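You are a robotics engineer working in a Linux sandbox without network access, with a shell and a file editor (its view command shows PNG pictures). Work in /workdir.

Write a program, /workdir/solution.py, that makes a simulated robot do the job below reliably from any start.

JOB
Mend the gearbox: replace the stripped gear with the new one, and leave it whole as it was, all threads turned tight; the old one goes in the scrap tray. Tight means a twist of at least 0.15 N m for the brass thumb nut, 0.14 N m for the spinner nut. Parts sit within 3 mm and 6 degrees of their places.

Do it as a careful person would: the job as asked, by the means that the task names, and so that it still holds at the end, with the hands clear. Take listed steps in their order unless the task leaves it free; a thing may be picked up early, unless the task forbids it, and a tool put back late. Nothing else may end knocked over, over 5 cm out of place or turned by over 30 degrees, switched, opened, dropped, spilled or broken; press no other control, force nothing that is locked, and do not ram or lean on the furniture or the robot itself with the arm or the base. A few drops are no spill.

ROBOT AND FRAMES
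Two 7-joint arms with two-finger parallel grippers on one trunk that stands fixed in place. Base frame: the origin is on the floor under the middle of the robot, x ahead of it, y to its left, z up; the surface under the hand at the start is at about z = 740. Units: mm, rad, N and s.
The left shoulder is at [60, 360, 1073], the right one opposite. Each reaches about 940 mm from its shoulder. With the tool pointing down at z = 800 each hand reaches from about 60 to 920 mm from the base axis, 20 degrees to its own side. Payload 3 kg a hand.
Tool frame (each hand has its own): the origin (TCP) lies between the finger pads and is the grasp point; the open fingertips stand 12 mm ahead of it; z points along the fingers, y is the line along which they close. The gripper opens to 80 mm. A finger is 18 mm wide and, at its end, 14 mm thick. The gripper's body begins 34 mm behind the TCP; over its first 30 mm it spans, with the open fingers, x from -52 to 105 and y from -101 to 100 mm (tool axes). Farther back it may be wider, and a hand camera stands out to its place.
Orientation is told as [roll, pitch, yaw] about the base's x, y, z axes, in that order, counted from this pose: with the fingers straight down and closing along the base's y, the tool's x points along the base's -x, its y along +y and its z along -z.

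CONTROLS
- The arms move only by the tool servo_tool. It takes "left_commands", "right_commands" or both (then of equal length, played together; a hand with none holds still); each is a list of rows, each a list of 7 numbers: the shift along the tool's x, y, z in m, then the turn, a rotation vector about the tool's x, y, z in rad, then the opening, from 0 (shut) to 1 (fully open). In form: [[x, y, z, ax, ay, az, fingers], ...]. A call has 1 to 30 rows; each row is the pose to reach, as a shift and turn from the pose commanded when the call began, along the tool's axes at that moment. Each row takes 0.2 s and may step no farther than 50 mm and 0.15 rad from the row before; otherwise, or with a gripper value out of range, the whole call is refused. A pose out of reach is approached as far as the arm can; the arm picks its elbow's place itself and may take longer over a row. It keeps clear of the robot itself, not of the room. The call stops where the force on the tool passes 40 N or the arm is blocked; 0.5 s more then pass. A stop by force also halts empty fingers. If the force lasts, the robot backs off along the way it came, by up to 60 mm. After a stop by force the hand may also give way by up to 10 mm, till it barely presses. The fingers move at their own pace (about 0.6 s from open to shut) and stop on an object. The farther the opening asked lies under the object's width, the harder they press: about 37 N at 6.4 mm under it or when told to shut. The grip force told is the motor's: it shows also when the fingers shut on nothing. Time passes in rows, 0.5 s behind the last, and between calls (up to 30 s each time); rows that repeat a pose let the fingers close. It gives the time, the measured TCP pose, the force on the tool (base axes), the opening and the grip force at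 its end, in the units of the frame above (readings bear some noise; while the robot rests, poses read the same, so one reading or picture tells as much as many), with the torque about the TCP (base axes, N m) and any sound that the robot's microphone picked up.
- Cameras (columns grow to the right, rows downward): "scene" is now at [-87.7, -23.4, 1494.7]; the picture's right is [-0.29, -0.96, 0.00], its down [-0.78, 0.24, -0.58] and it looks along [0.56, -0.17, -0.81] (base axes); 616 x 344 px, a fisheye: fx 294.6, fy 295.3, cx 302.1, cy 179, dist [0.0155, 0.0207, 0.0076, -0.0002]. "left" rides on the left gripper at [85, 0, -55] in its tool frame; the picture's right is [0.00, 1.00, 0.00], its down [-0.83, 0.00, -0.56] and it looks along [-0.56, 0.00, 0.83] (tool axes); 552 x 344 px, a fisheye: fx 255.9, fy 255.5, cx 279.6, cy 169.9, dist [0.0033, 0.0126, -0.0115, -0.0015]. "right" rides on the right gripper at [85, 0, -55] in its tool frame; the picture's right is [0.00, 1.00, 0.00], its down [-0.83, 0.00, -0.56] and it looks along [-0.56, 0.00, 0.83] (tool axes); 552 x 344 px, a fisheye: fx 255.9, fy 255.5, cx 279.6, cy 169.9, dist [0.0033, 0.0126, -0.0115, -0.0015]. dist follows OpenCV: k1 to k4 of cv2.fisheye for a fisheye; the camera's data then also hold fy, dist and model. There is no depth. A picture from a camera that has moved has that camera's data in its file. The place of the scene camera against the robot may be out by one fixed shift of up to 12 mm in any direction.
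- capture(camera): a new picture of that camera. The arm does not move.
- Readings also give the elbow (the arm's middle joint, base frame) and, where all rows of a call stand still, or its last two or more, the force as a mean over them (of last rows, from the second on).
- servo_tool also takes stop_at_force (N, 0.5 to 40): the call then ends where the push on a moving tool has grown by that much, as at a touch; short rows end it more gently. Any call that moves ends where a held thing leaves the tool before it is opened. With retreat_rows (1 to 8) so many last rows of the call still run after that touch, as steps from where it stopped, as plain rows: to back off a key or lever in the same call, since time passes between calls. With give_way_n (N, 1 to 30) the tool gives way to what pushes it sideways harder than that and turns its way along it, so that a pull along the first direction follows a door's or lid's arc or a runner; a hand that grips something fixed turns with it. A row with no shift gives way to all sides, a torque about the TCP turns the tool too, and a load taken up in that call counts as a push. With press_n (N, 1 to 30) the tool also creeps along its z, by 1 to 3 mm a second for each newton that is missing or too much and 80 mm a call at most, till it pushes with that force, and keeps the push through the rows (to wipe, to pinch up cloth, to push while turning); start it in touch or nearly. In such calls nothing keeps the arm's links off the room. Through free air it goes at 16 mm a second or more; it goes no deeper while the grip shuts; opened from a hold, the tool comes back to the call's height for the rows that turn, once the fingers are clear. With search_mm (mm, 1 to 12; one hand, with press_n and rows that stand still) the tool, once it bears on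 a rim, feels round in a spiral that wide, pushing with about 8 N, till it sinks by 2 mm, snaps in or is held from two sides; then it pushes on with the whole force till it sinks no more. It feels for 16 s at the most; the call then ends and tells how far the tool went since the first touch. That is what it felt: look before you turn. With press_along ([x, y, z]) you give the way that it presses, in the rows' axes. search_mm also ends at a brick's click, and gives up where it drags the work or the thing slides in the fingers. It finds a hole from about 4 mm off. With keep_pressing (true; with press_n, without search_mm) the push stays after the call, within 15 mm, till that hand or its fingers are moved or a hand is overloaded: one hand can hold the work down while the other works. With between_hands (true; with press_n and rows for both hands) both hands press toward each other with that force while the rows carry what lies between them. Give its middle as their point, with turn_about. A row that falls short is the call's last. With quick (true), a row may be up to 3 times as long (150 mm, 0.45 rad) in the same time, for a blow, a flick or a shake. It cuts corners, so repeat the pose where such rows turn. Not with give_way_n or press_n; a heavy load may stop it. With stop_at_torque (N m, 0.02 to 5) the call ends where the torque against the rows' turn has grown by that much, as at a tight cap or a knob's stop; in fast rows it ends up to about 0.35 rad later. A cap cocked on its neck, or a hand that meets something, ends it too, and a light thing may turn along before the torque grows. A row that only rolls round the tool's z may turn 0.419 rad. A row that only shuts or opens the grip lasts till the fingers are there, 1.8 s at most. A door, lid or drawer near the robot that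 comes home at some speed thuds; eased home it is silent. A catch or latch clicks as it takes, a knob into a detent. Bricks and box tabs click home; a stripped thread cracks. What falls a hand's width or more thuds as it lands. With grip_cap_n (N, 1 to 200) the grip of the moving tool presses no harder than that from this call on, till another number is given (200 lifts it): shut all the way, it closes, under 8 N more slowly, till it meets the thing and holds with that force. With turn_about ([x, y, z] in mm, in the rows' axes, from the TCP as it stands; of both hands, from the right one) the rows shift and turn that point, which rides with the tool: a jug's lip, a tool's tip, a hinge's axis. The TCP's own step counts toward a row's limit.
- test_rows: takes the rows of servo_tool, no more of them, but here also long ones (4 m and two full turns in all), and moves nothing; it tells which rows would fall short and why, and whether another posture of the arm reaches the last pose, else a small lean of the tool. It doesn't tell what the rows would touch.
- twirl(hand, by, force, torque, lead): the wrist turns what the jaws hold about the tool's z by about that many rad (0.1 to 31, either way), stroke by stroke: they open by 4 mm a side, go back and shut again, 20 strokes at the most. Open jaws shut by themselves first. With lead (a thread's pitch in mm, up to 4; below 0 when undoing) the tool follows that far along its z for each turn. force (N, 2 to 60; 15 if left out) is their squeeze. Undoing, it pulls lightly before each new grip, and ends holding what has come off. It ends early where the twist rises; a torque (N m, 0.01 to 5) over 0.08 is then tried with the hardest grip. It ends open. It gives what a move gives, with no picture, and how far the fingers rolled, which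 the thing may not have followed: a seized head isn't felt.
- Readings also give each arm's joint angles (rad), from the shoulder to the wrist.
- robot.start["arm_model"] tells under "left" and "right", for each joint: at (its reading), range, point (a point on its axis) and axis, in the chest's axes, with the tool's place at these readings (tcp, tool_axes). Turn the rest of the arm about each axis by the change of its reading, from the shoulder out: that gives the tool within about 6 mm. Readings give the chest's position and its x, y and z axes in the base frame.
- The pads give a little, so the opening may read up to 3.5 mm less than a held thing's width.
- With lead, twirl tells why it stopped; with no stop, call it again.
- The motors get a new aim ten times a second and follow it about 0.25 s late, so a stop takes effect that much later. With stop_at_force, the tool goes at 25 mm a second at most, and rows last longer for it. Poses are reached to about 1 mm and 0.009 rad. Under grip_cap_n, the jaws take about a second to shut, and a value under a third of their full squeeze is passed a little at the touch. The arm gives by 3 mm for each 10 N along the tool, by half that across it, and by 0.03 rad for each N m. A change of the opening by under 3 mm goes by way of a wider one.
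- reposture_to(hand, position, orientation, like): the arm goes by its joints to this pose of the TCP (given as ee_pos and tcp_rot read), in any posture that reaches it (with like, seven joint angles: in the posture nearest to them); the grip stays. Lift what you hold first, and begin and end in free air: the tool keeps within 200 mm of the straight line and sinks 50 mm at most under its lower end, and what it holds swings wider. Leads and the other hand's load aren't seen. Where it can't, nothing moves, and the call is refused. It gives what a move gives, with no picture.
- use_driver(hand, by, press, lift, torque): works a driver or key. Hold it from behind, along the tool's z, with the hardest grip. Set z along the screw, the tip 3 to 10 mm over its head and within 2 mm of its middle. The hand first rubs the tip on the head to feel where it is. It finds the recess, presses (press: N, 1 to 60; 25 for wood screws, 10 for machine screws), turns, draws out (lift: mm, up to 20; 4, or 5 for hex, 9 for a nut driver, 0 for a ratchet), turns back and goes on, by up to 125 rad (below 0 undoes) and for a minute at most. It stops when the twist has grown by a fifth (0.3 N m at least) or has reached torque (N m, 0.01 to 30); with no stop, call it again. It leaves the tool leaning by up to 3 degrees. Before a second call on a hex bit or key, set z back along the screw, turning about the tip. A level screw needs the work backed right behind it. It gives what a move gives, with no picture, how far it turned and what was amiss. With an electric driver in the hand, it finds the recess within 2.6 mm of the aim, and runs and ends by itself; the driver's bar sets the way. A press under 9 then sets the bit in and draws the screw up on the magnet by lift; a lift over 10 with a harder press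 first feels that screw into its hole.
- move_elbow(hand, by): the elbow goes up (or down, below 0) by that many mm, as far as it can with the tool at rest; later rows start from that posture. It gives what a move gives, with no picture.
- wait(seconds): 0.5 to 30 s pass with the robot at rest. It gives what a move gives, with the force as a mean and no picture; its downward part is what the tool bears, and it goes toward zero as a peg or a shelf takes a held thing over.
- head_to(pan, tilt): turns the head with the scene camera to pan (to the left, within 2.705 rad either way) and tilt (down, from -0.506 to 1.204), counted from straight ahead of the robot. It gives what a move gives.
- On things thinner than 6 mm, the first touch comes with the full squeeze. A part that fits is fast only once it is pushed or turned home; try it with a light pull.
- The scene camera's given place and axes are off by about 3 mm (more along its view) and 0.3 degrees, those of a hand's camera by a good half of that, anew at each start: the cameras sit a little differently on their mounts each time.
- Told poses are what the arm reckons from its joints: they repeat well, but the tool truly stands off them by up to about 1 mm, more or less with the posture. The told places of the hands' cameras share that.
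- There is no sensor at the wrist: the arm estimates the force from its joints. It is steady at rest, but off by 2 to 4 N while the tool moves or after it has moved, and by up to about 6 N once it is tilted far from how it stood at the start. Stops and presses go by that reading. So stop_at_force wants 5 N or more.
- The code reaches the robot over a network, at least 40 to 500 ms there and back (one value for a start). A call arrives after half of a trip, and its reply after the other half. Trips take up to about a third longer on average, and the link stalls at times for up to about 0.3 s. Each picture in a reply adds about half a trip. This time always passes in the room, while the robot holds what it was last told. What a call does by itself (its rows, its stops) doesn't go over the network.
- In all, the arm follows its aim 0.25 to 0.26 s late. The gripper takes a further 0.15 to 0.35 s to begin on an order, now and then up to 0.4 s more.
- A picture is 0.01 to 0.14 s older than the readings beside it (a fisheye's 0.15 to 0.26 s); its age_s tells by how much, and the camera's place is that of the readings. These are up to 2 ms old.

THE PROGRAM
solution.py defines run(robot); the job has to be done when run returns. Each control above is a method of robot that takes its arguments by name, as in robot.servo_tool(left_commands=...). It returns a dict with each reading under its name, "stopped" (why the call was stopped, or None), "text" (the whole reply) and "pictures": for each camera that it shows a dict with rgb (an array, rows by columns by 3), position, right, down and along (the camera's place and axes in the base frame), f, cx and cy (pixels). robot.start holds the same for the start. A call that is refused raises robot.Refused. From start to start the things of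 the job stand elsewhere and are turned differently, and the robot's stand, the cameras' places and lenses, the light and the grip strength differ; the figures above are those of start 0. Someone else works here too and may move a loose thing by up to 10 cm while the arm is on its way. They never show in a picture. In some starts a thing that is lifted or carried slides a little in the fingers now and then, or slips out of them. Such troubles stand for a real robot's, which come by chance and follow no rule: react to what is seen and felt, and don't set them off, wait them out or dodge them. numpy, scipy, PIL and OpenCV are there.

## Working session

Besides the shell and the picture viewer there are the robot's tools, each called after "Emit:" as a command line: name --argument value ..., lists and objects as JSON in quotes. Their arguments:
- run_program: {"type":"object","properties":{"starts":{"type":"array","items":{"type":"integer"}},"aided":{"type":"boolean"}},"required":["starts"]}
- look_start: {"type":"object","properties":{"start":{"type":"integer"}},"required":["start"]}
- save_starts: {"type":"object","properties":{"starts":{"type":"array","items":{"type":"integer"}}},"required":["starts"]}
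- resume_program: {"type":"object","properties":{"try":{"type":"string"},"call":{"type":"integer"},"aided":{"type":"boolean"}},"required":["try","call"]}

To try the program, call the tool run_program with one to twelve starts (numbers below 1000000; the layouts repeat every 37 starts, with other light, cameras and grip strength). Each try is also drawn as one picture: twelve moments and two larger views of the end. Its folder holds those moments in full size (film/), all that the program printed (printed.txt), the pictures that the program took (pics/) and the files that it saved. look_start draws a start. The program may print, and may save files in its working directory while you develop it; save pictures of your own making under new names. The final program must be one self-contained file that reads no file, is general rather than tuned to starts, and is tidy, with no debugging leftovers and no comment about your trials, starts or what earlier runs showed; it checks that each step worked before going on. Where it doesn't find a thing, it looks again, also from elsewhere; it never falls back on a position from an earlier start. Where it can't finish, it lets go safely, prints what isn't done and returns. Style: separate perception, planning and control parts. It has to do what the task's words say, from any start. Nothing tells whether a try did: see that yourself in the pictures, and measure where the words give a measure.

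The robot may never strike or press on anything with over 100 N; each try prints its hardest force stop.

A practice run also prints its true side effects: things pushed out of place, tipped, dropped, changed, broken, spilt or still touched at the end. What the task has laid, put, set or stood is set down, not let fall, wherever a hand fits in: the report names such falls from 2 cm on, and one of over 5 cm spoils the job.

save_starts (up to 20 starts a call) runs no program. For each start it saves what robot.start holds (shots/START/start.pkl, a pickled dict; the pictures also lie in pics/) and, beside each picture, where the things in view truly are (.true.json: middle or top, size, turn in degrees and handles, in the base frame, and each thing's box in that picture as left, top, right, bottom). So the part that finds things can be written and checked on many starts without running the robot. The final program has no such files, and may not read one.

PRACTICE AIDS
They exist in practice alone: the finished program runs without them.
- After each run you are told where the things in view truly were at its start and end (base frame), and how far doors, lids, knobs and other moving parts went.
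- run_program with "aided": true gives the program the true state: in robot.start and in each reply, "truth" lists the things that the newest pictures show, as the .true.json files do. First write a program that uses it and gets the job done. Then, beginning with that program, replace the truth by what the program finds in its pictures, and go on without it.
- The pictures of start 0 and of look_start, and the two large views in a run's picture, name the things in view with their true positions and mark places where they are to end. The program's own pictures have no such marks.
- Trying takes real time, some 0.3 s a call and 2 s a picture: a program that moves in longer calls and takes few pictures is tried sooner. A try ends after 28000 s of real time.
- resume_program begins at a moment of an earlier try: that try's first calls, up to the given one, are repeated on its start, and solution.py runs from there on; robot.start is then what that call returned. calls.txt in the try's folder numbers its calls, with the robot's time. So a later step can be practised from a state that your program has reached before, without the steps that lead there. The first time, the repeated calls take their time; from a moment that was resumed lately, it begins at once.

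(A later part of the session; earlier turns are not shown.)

```bash
cd /workdir; ls; ls dev runs; wc -l dev/*.py; cat dev/p_head.py dev/p_ctrl.py
```

```text
dev
pics
runs
shots
solution.py
start0
v
dev:
base.py
cam.py
e1.py
e2.py
e3.py
e4.py
e5.py
e6.py
e7.py
e8.py
j1.py
mont.py
p_ctrl.py
p_dbg.py
p_head.py

runs:
004_start0
005_start0
006_start0
007_start0
008_start0
008_start12
008_start2
009_start0
010_start0
011_start0
012_start0
013_start0
013_start1
013_start13
013_start17
013_start3
013_start5
   61 dev/base.py
   32 dev/cam.py
   20 dev/e1.py
   16 dev/e2.py
    8 dev/e3.py
   15 dev/e4.py
   24 dev/e5.py
   25 dev/e6.py
   20 dev/e7.py
   30 dev/e8.py
  135 dev/j1.py
   15 dev/mont.py
  117 dev/p_ctrl.py
   46 dev/p_dbg.py
   85 dev/p_head.py
  649 total
"""Mend the gearbox: strip it down, swap the gear and build it up again.

Perception measures things in the camera pictures, planning picks hands, postures and
resting places, control moves the hands, and the job ties the steps together.
Lengths are in mm, angles in rad, and positions in the base frame unless stated.
"""
from dataclasses import dataclass, replace

import cv2
import numpy as np
from scipy.ndimage import gaussian_filter1d, map_coordinates
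from scipy.optimize import least_squares
from scipy.spatial.transform import Rotation

TABLE = 740.0
UP = np.array([0.0, 0.0, 1.0])
TOOL_DOWN = np.diag([-1.0, 1.0, -1.0])


@dataclass(frozen=True)
class Part:
    """A part of the gearbox; heights count from its own underside, seat from the table."""
    name: str
    width: float
    height: float
    grip: float
    seat: float
    pitch: float = 0.0
    thread: float = 0.0
    torque: float = 0.0


GEAR = Part("gear", width=16, height=46, grip=38, seat=68)
GUARD = Part("guard", width=36, height=8, grip=13.3, seat=82)
NUT = Part("thumb nut", width=23, height=14, grip=15, seat=90, pitch=0.8, thread=5.2, torque=0.15)
PROPELLER = Part("propeller", width=18, height=10, grip=13, seat=114)
SPINNER = Part("spinner nut", width=27, height=32, grip=14, seat=124, pitch=1.0, thread=6.4, torque=0.14)

GEAR_RADIUS = 29.0
STUD_OFFSET = 56.0
SHAFT_TOP = 136.0
GUARD_GRIP_OFFSET = 34.0
BOARD_TOP = 9.0
RAIL_TOP = 15.0


class Trouble(Exception):
    """A step has failed for good."""


def heading(angle):
    return np.array([np.cos(angle), np.sin(angle)])


def wrap(angle, period=2 * np.pi):
    return (angle + period / 2) % period - period / 2


def at(xy, z):
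    return np.array([xy[0], xy[1], z], float)


@dataclass(frozen=True)
class Pose:
    """A tool pose: yaw about the vertical (not wrapped), then pitch about the closing line."""
    pos: np.ndarray
    yaw: float = 0.0
    pitch: float = 0.0

    @property
    def axes(self):
        return Rotation.from_euler("yz", [self.pitch, self.yaw]).as_matrix() @ TOOL_DOWN

    def shifted(self, by):
        return replace(self, pos=self.pos + by)

    def at_height(self, z):
        return replace(self, pos=at(self.pos, z))

    def towards(self, other, share):
        return Pose(self.pos + share * (other.pos - self.pos),
                    self.yaw + share * (other.yaw - self.yaw),
                    self.pitch + share * (other.pitch - self.pitch))


# ----------------------------------------------------------------------------------------
# Control
# ----------------------------------------------------------------------------------------

MAX_ROWS = 30
FULL_OPENING = 80.0


class Hand:
    """One arm: keeps the commanded pose, plays straight moves and holds the last readings."""

    def __init__(self, robot, side):
        self.robot, self.side = robot, side
        self.shoulder = np.add(robot.start["chest position"],
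                               robot.start["arm_model"][side]["point"][0])
        self.read(robot.start)
        self.aim = Pose(self.pos, wrap(self.rot[2]))
        self.opening = min(self.width, FULL_OPENING)

    def read(self, reply):
        self.pos = np.array(reply[self.side + "_ee_pos"], float)
        self.rot = np.array(reply[self.side + "_tcp_rot"], float)
        self.width = reply[self.side + "_gripper_width"]
        self.stopped = reply["stopped"]

    @property
    def axes(self):
        return Rotation.from_euler("xyz", self.rot).as_matrix() @ TOOL_DOWN

    def adopt_reading(self):
        """Take the measured pose as the commanded one, as the robot does after a stop."""
        self.aim = Pose(self.pos, self.aim.yaw + wrap(self.rot[2] - self.aim.yaw), self.aim.pitch)

    def play(self, steps, **options):
        """Run one call through the steps, each a pose and an opening."""
        start, rows, turn = self.aim, [], np.zeros(3)
        for pose, opening in steps:
            nearest = Rotation.from_matrix(start.axes.T @ pose.axes).as_rotvec()
            angle = max(np.linalg.norm(nearest), 1e-9)
            turn = min((nearest * (1 + 2 * np.pi * k / angle) for k in (0, -1, 1)),
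                       key=lambda option: np.linalg.norm(option - turn))
            shift = start.axes.T @ (pose.pos - start.pos) / 1000
            rows.append([float(v) for v in (*shift, *turn, opening / FULL_OPENING)])
        self.read(self.robot.servo_tool(**{self.side + "_commands": rows}, **options))
        self.aim, self.opening = steps[-1]
        if self.stopped:
            line = self.aim.pos - start.pos
            share = (self.pos - start.pos) @ line / max(line @ line, 1e-9)
            self.aim = start.towards(self.aim, float(np.clip(share, 0, 1)))
        if np.linalg.norm(self.pos - self.aim.pos) > 8 or abs(wrap(self.rot[2] - self.aim.yaw)) > 0.05:
            self.stopped = self.stopped or "fell short"
            self.aim = steps[-1][0]
            self.adopt_reading()

    @staticmethod
    def line(start, end, step=40.0):
        """Poses along a straight move, each within one row's reach of the one before."""
        distance = np.linalg.norm(end.pos - start.pos)
        rolls_only = distance < 6 and start.pitch == end.pitch == 0
        turn = abs(end.yaw - start.yaw) + abs(end.pitch - start.pitch)
        count = max(1, int(np.ceil(max(distance / step, turn / (0.41 if rolls_only else 0.14)))))
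        return [start.towards(end, (i + 1) / count) for i in range(count)]

    def try_move(self, pose, opening=None, step=40.0, **options):
        """Go straight to the pose; tells whether the move ran to its end."""
        opening = self.opening if opening is None else opening
        poses = self.line(self.aim, pose, step)
        for first in range(0, len(poses), MAX_ROWS):
            self.play([(p, opening) for p in poses[first:first + MAX_ROWS]], **options)
            if self.stopped:
                return False
        return True

    def move(self, pose, opening=None, step=40.0):
        if not self.try_move(pose, opening, step):
            raise Trouble(f"the {self.side} hand was stopped: {self.stopped}")

    def set_opening(self, opening):
        self.play([(self.aim, opening)])

    def regrip(self, pose, opening):
        """Open, go to the pose close by and shut there."""
        steps = [(p, opening) for p in [self.aim] + self.line(self.aim, pose) + [pose]]
        self.play(steps + [(pose, 0.0)])

    def holds(self, part):
        return self.opening == 0 and part.width - 4 < self.width < part.width + 1.5

    def feel_down(self, z, step=2.0, force=6.0):
        """Sink towards the height z; tells whether something was met on the way.

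        The force estimate is noisy, so a stop counts only if a second push gains nothing.
        """
        stop = None
        for _ in range(6):
            if self.try_move(self.aim.at_height(z), step=step, stop_at_force=force):
                return self.pos[2] > z + 1.2
            stop = self.pos[2]
            self.move(self.aim.at_height(stop - 1.8))
            blocked = self.pos[2] > stop - 0.7
            self.aim_at_rest()
            if blocked:
                return True
        return True

    def aim_at_rest(self):
        """Stop pressing along the vertical."""
        self.move(self.aim.at_height(self.pos[2]))

    def twirl(self, by, torque, lead):
        self.read(self.robot.twirl(hand=self.side, by=by, force=60, torque=torque, lead=lead))
        reason = self.stopped
        self.adopt_reading()
        self.opening = self.width
        return reason
```

```bash
cd /workdir; cat dev/j1.py dev/p_dbg.py dev/cam.py dev/mont.py; cat /tmp/pad.py
```

```text
def azimuth(hand, xy):
    return float(np.arctan2(xy[1] - hand.shoulder[1], xy[0] - hand.shoulder[0]))

class Job:
    def __init__(self, robot):
        self.robot = robot
        self.left, self.right = Hand(robot, 'left'), Hand(robot, 'right')
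    def snap(self, h=None):
        self.robot.capture(camera=(h or self.left).side)
    def true(self, name, near=None):
        T = TRUTH(name)
        if near is not None: T.sort(key=lambda t: np.linalg.norm(np.array(t['centre'][:2]) - near))
        return T[0]
    def travel(self, h, pose, z, opening=None):
        if h.aim.pos[2] < z - 1: h.move(h.aim.at_height(z), step=25)
        h.move(pose.at_height(z), opening)
        if pose.pos[2] != z: h.move(pose, step=30)
    def centre(self, h, part, pose, fixed):
        gap = part.width + 12
        h.regrip(replace(pose, yaw=pose.yaw - np.pi / 2), gap) if False else None
        h.set_opening(0)
        if fixed: pose = replace(pose, pos=at(h.pos, pose.pos[2]))
        h.regrip(replace(pose, yaw=pose.yaw - np.pi / 2), gap)
        if fixed: h.move(replace(h.aim, pos=at(h.pos, pose.pos[2])))
        if not h.holds(part): raise Trouble('no grip')
    def stroke(self, h, xy):
        a = azimuth(h, xy); return a - 3.0, a + 1.5
    def unscrew(self, part, xy):
        h = self.left; lo, hi = self.stroke(h, xy); z = TABLE + part.seat + part.grip
        self.travel(h, Pose(at(xy - [25, 0], z + 55), 0), 930, part.width + 16); self.snap()
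        h.move(Pose(at(xy, z + 55), lo + np.pi / 2)); h.move(h.aim.at_height(z), step=15)
        self.centre(h, part, h.aim, True)
        rise = part.pitch * (hi - lo) / 2 / np.pi; seen = []
        for i in range(16):
            z0 = h.pos[2]; seen.append(h.pos[:2]); c = np.mean(seen[-4:], 0)
            top = Pose(at(c, z0 + rise), hi)
            h.play([(p, 0.0) for p in h.line(h.aim, top)] + [(top.shifted(3 * UP), 0.0)])
            seen.append(h.pos[:2]); LOG('rise', h.pos[2] - z0)
            if h.pos[2] - z0 > rise + 1.8: break
            z += h.pos[2] - z0
            h.regrip(Pose(at(c, z), lo), part.width + 8)
        else: raise Trouble('not off')
        c = np.mean(seen[:-1], 0); LOG('axis', c, 'strokes', i + 1)
        h.move(h.aim.at_height(z + 18), step=10); h.move(replace(h.aim, yaw=0)); self.snap()
        return c
    def put(self, h, part, pose, z):
        self.travel(h, pose.shifted(12 * UP), z); self.snap(h)
        LOG('touch', h.feel_down(pose.pos[2] - 5, step=2.5), h.pos[2] - pose.pos[2])
        h.set_opening(part.width + 12); h.move(h.aim.shifted(55 * UP), step=25)
    def take(self, h, part, name, near, yaw, surface, z, off=0, round=True):
        self.travel(h, Pose(at(near - 25 * heading(yaw) + off * heading(yaw), surface + part.grip + 60), yaw), z, part.width + 20); self.snap(h)
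        t = self.true(name, near); xy = np.array(t['centre'][:2]) + off * heading(yaw)
        if not round: yaw += wrap(np.radians(t['yaw']) - yaw, np.pi)
        pose = Pose(at(xy, surface + part.grip), yaw)
        h.move(pose.shifted(45 * UP)); h.move(pose, step=15)
        if round: self.centre(h, part, pose, False)
        else: h.set_opening(0)
        self.snap(h)
    def lift_off(self, part, pose, top):
        h = self.left
        self.travel(h, pose.at_height(top), top, part.width + 14); h.move(pose, step=12); h.set_opening(0); self.snap()
        pose = replace(pose, pos=at(h.pos, pose.pos[2])); h.move(pose.at_height(top), step=6); self.snap()
        return pose
    def slide_on(self, part, pose, start, z):
        h = self.left
        self.travel(h, pose.at_height(start), z); self.snap()
        for i in range(6):
            h.feel_down(pose.pos[2] - 3, step=2.5); LOG('slide', part.name, h.pos[2] - pose.pos[2])
            if h.pos[2] < pose.pos[2] + 1.5: break
            self.snap()
            if part is GEAR and h.pos[2] < pose.pos[2] + 12:
                h.move(h.aim.shifted(-1.5 * UP)); h.move(replace(h.aim, yaw=h.aim.yaw + 0.06), step=1)
            else:
                h.move(h.aim.shifted(2 * UP)); h.move(replace(h.aim, pos=at(pose.pos[:2] + 0.8 * heading(i * 1.57), h.aim.pos[2])))
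        else: raise Trouble('not on')
        self.snap(); h.set_opening(part.width + 10); h.move(h.aim.at_height(z), step=20); self.snap()
    def screw_on(self, part, xy):
        h = self.left; lo, hi = self.stroke(h, xy); seat = TABLE + part.seat + part.grip
        self.travel(h, Pose(at(xy, seat + part.thread + 12), 0), 915); self.snap()
        h.move(replace(h.aim, yaw=hi))
        h.feel_down(seat + part.thread - 3, step=1.5); LOG('contact', h.pos[2] - seat)
        z0 = h.pos[2]; sink = part.pitch * (hi - lo) / 2 / np.pi
        h.move(h.aim.at_height(z0 - 1.5)); h.move(Pose(at(xy, z0 - 1.5 - sink), lo)); z1 = h.pos[2]
        h.move(h.aim.at_height(z1 + 3)); LOG('start', z1 - z0, 'pull', h.pos[2] - z1)
        if h.pos[2] - z1 > 1.5: raise Trouble('not engaged')
        z = z1; stalls = 0
        for i in range(16):
            h.regrip(Pose(at(xy, max(z, seat)), hi), part.width + 8); z0 = h.pos[2]
            h.move(Pose(at(xy, z0 + 0.6), lo)); LOG('sink', h.pos[2] - z0, [(t['centre'], t['yaw']) for t in [self.true(part.name, xy)]])
            if h.pos[2] - z0 > -0.1: stalls += 1
            else: z -= sink
            if stalls == 2: break
        h.regrip(Pose(at(xy, seat), (lo + hi) / 2), part.width + 8)
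        LOG('twirl', h.twirl(2, part.torque + 0.03, part.pitch), self.true(part.name, xy))
        h.move(h.aim.at_height(930), step=20); h.move(Pose(at(xy - [25, 0], 930), 0)); self.snap()
    def mend(self):
        L, R = self.left, self.right
        R.move(Pose(np.array([520, -220, 1100.]), 0)); self.snap(R)
        g = np.array(self.true('gear guard')['centre'][:2])
        L.move(Pose(np.array([520, g[1] + 100, 1100.]), 0)); self.snap()
        b = np.array(self.true('drive parts')['centre'][:2])
        L.move(Pose(at(g - [110, 0], 950), 0)); self.snap()
        L.move(Pose(at(g + [-40, 70], 960), -1.2)); self.snap()
        L.move(Pose(at(g + [-40, -40], 960), 1.0)); self.snap()
        board = TABLE + BOARD_TOP; X = -np.pi / 2
        c = self.unscrew(SPINNER, g)
        self.put(L, SPINNER, Pose(at(b + [-90, 0], board + SPINNER.grip), 0), 915)
        prop = self.lift_off(PROPELLER, Pose(at(c, TABLE + PROPELLER.seat + PROPELLER.grip), X), 905)
        self.put(L, PROPELLER, Pose(at(b + [-40, 0], board + PROPELLER.grip), X), 905)
        studs = []
        for s in (1, -1):
            studs.append(self.unscrew(NUT, c + [0, s * STUD_OFFSET]))
            self.put(L, NUT, Pose(at(b + [-90, s * 60], board + NUT.grip), X), 905)
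        guard = self.lift_off(GUARD, Pose(at(c + [0, -GUARD_GRIP_OFFSET], TABLE + GUARD.seat + GUARD.grip), X), 900)
        self.put(L, GUARD, Pose(at(b + [14, -GUARD_GRIP_OFFSET], TABLE + RAIL_TOP + GUARD.grip), X), 900)
        gear = self.lift_off(GEAR, Pose(at(c, TABLE + GEAR.seat + GEAR.grip), 0), 925)
        new = np.array(self.true('new gear')['centre'][:2]) if TRUTH('new gear') else NEW
        relay = np.array([600., new[1] + 110])
        self.put(L, GEAR, Pose(at(relay, TABLE + GEAR.grip), 0), 925)
        self.take(L, GEAR, 'new gear', new, 0, TABLE, 900)
        self.slide_on(GEAR, gear, 920, 925)
        self.take(L, GUARD, 'gear guard', b + [14, 0], X, TABLE + RAIL_TOP, 900, GUARD_GRIP_OFFSET, False)
        self.slide_on(GUARD, guard, 874, 900)
        for s, stud in zip((1, -1), studs):
            self.take(L, NUT, 'brass', b + [-90, s * 60], 0, board, 905)
            self.screw_on(NUT, stud)
        self.take(L, PROPELLER, 'slow flyer', b + [-40, 0], X, board, 905, 0, False)
        self.slide_on(PROPELLER, prop, 895, 905)
        self.take(L, SPINNER, 'spinner', b + [-90, 0], 0, board, 915)
        self.screw_on(SPINNER, c)

def run(robot):
    global NEW
    NEW = np.array(TRUTH('new gear')[0]['centre'][:2])
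    Job(robot).mend()


import json as _json
np.set_printoptions(precision=2, suppress=True, linewidth=220)
_log = open('log.txt', 'w'); _meta = open('meta.jsonl', 'w'); _last = {}
def LOG(*a):
    _log.write('%7.1f ' % _last.get('time', 0) + ' '.join(map(str, a)) + '\n'); _log.flush()
def TRUTH(name):
    return [t for t in _last.get('truth', []) if name in t['name'] and 'centre' in t]
class Spy:
    def __init__(s, r):
        s._r = r; s.start = r.start; s.Refused = r.Refused; _last.update(r.start); s.n = 0
    def __getattr__(s, name):
        f = getattr(s._r, name)
        def call(**k):
            import sys
            o = f(**k); s.n += 1
            fr = sys._getframe(1); names = []
            while fr and len(names) < 9:
                names.append(fr.f_code.co_name); fr = fr.f_back
            names = [n for n in names if n not in ('play', 'try_move', 'run', '_run')]
            if 'time' in o: _last.update({a: b for a, b in o.items() if a != 'truth'})
            if 'truth' in o: _last['truth'] = o['truth']
            h = k.get('hand') or k.get('camera') or ('right' if 'right_commands' in k else 'left')
            if name == 'capture':
                _meta.write(_json.dumps({'n': s.n, 'camera': h, 'by': names, **{a: b for a, b in _last.items() if a.endswith(('ee_pos', 'tcp_rot', 'width')) or a in ('truth', 'time')}}) + '\n'); _meta.flush()
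                LOG('#%d' % s.n, 'capture', h, '<'.join(names[:4])); return o
            if name in ('test_rows', 'head_to'):
                LOG('#%d' % s.n, name, o.get('text', '')[:200].replace('\n', '|')); return o
            p = np.array(o[h + '_ee_pos']); near = ''
            if o[h + '_gripper_force'] > 3:
                for t in o.get('truth', []):
                    if 'centre' in t and np.linalg.norm(np.array(t['centre']) - p) < 45 and 'board' not in t['name'] and 'tray' not in t['name']:
                        near += ' {%s %s y%.0f t%s}' % (t['name'].replace('slow flyer ', '').replace('brass thumb ', '')[:8], np.round(np.array(t['centre']) - p, 1), t['yaw'], t['tilt'])
            ex = {a: b for a, b in o.items() if not a.startswith(('left', 'right', 'chest', 'head', 'text', 'truth', 'pictures', 'time')) and b}
            if 'stopped' in ex: ex['stopped'] = ex['stopped'][:90]
            LOG('#%d' % s.n, '<'.join(names[:3]), h[0], p, o[h + '_tcp_rot'], 'F', o[h + '_wrist_force'], 'Tz', o[h + '_ft_torque'][2], 'w', o[h + '_gripper_width'], 'g%.0f' % o[h + '_gripper_force'],
                'j3 %.1f j7 %.1f' % (o[h + '_joint angles'][2], o[h + '_joint angles'][6]), near, ex or '')
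            return o
        return call
_run = run
def run(robot):
    try:
        _run(Spy(robot))
    except Exception:
        import traceback; LOG(traceback.format_exc()); print(traceback.format_exc()[-600:])
import numpy as np, cv2, json
class Cam:
    def __init__(s,d):
        s.p=np.array(d['position'],float); s.R=np.array([d['right'],d['down'],d['along']],float)
        s.f=np.array([d['f'],d['fy']]); s.c=np.array([d['cx'],d['cy']]); s.k=np.array(d['dist']); s.rgb=d.get('rgb')
    def proj(s,P):
        q=(np.asarray(P,float)-s.p)@s.R.T; r=np.hypot(q[...,0],q[...,1]); t=np.arctan2(r,q[...,2]); t2=t*t
        td=t*(1+t2*(s.k[0]+t2*(s.k[1]+t2*(s.k[2]+t2*s.k[3]))))
        return q[...,:2]*(td/np.maximum(r,1e-9))[...,None]*s.f+s.c
    def ray(s,uv):
        m=(np.asarray(uv,float)-s.c)/s.f; td=np.linalg.norm(m,axis=-1); t=td.copy()
        for _ in range(8):
            t2=t*t; t=td/(1+t2*(s.k[0]+t2*(s.k[1]+t2*(s.k[2]+t2*s.k[3]))))
        d=np.concatenate([m*(np.sin(t)/np.maximum(td,1e-9))[...,None],np.cos(t)[...,None]],-1)
        return d@s.R
    def onz(s,uv,z):
        d=s.ray(uv); return s.p+d*((z-s.p[2])/d[...,2])[...,None]
def load(f):
    f=f.replace('.png','')
    d=json.load(open(f+'.json')); d['rgb']=cv2.imread(f+'.png')[...,::-1].copy(); return Cam(d)
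def plane(c,o,u,v,nu,nv,res):
    a,b=np.meshgrid(np.arange(nu)*res,np.arange(nv)*res)
    P=np.array(o,float)+a[...,None]*np.array(u,float)+b[...,None]*np.array(v,float)
    m=c.proj(P).astype(np.float32)
    return cv2.remap(c.rgb,m[...,0],m[...,1],cv2.INTER_CUBIC)
def grid(c,o,u,v,W,H,res,step=10):
    im=np.ascontiguousarray(plane(c,o,u,v,int(W/res),int(H/res),res)[...,::-1]); ov=im.copy()
    for a in np.arange(0,W,step):
        cv2.line(ov,(int(a/res),0),(int(a/res),9999),(255,255,0),1); cv2.putText(im,'%g'%(np.abs(u)@(np.array(o)+a*np.array(u))),(int(a/res)+2,12),0,0.4,(0,255,0),1)
    for a in np.arange(0,H,step):
        cv2.line(ov,(0,int(a/res)),(9999,int(a/res)),(255,255,0),1); cv2.putText(im,'%g'%(np.abs(v)@(np.array(o)+a*np.array(v))),(0,int(a/res)-2),0,0.4,(0,255,0),1)
    return cv2.addWeighted(im,0.75,ov,0.25,0)
import cv2,numpy as np,sys
def mont(fs,cols,out,s=1,crop=None):
    ims=[cv2.imread(f) for f in fs]
    if crop: ims=[i[crop[1]:crop[3],crop[0]:crop[2]] for i in ims]
    ims=[cv2.resize(i,None,fx=s,fy=s,interpolation=cv2.INTER_CUBIC) for i in ims]
    h=max(i.shape[0] for i in ims);w=max(i.shape[1] for i in ims)
    ims=[cv2.copyMakeBorder(i,0,h-i.shape[0],0,w-i.shape[1],0) for i in ims]
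    for i,f in zip(ims,fs): cv2.putText(i,f.split('/')[-1][:-4],(4,14),0,0.5,(0,255,255),1)
    while len(ims)%cols: ims.append(ims[0]*0)
    cv2.imwrite(out,np.vstack([np.hstack(ims[i:i+cols]) for i in range(0,len(ims),cols)]))
if __name__=='__main__':
    a=sys.argv[1:]
    crop=None
    if a[0].startswith('c='): crop=list(map(int,a[0][2:].split(','))); a=a[1:]
    mont(a[3:],int(a[1]),a[0],float(a[2]),crop)
import sys,pickle; sys.path.insert(0,'dev')
from cam import *
from scipy.spatial.transform import Rotation as Rot
from scipy.ndimage import map_coordinates, gaussian_filter1d
from scipy.optimize import least_squares
np.set_printoptions(precision=3,suppress=True,linewidth=200)
R0=np.diag([-1.,1,-1])
cams=[]
for i in range(27):
    s=pickle.load(open(f'shots/{i}/start.pkl','rb'))
    for h in ('left','right'):
        c=Cam(s['pictures'][h]); R=Rot.from_euler('xyz',s[h+'_tcp_rot']).as_matrix()@R0; p=np.array(s[h+'_ee_pos'])
        c.p=np.array([85,0,-55.]); a=np.array([-0.5621,0,0.8271]); c.R=np.array([[0,1,0],[-a[2],0,a[0]],a]); c.g=np.sqrt(c.rgb.astype(float).mean(2)); cams.append(c)
def model(m):
    th,zt,zb,xf,xb=m; P=[];Q=[]
    for s in(-1,1):
        y=lambda v:s*(40+v)
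        for a,b,out in (([xf,y(th),zb+2],[xf,y(th),zt-2],[0,s,0]),([xf,y(2.5),zt],[xf,y(th-1.5),zt],[0,0,1]),([xf-2,y(th),zb],[xb+2,y(th),zb],[0,s,0]),([xb,y(2),zb],[xb,y(th-2),zb],[-1,0,0])):
            for t in np.linspace(0,1,8):
                p=np.array(a)+t*(np.array(b)-np.array(a)); P.append(p); Q.append([p+(np.array(b)-np.array(a))*0.01,p+0.1*np.array(out)])
    return np.array(P),np.array(Q)
def normals(c,P,Q,d):
    u=c.proj(P-d); t=c.proj(Q[:,0]-d)-u; o=c.proj(Q[:,1]-d)-u
    n=np.stack([-t[:,1],t[:,0]],1); n/=np.linalg.norm(n,axis=1)[:,None]; n*=np.sign((n*o).sum(1))[:,None]; return u,n
def samp(c,u): return map_coordinates(c.g,[u[...,1],u[...,0]],order=1)
m=np.array([10,11.,-5,9,-9]); P,Q=model(m); D=[]
al=np.array([-0.84,0,0.54]); pe=np.array([0.54,0,0.84])
for c in cams:
    u,n=normals(c,P,Q,0); G=np.array([a*al+b*pe+[0,y,0] for a in range(-6,7,2) for b in np.arange(-6,6.1,.5) for y in np.arange(-6,6.1,.5)])
    U=c.proj(P[None]-G[:,None]); sc=np.clip(samp(c,U+2*n)-samp(c,U-2*n),-2,2).mean(1); D.append(G[sc.argmax()])
D=np.array(D)
for it in range(4):
    P,Q=model(m); obs=[]
    for c,d in zip(cams,D):
        u,n=normals(c,P,Q,d); s=np.arange(-4,4.01,.25); v=samp(c,u[:,None]+s[None,:,None]*n[:,None])**2
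        g=gaussian_filter1d(v,3,axis=1,order=1); k=g[:,4:-4].argmax(1)+4; r=np.arange(len(k))
        off=0.5*(g[r,k-1]-g[r,k+1])/np.minimum(g[r,k-1]-2*g[r,k]+g[r,k+1],-1e-6)
        obs.append((u+n*(s[k]+.25*np.clip(off,-1,1))[:,None],n))
    def res(x):
        P,_=model([x[0],x[1],x[2],9,x[3]]); d=x[4:].reshape(-1,3)
        return np.concatenate([((c.proj(P-di)-o)*n).sum(1)/0.3 for c,di,(o,n) in zip(cams,d,obs)]+[d.ravel()/2])
    r=least_squares(res,np.r_[m[[0,1,2,4]],D.ravel()],loss='soft_l1',max_nfev=8); m=np.array([*r.x[:3],9,r.x[3]]); D=r.x[4:].reshape(-1,3)
    e=r.fun[:64*54].reshape(54,64)*0.3; print(m,np.median(np.abs(e)),D.mean(0),D.std(0))
print(np.median(e,0).reshape(8,8).mean(1)); print(D[:4]); print(np.abs(D).max(0)); print(np.median(np.abs(e),1))
```

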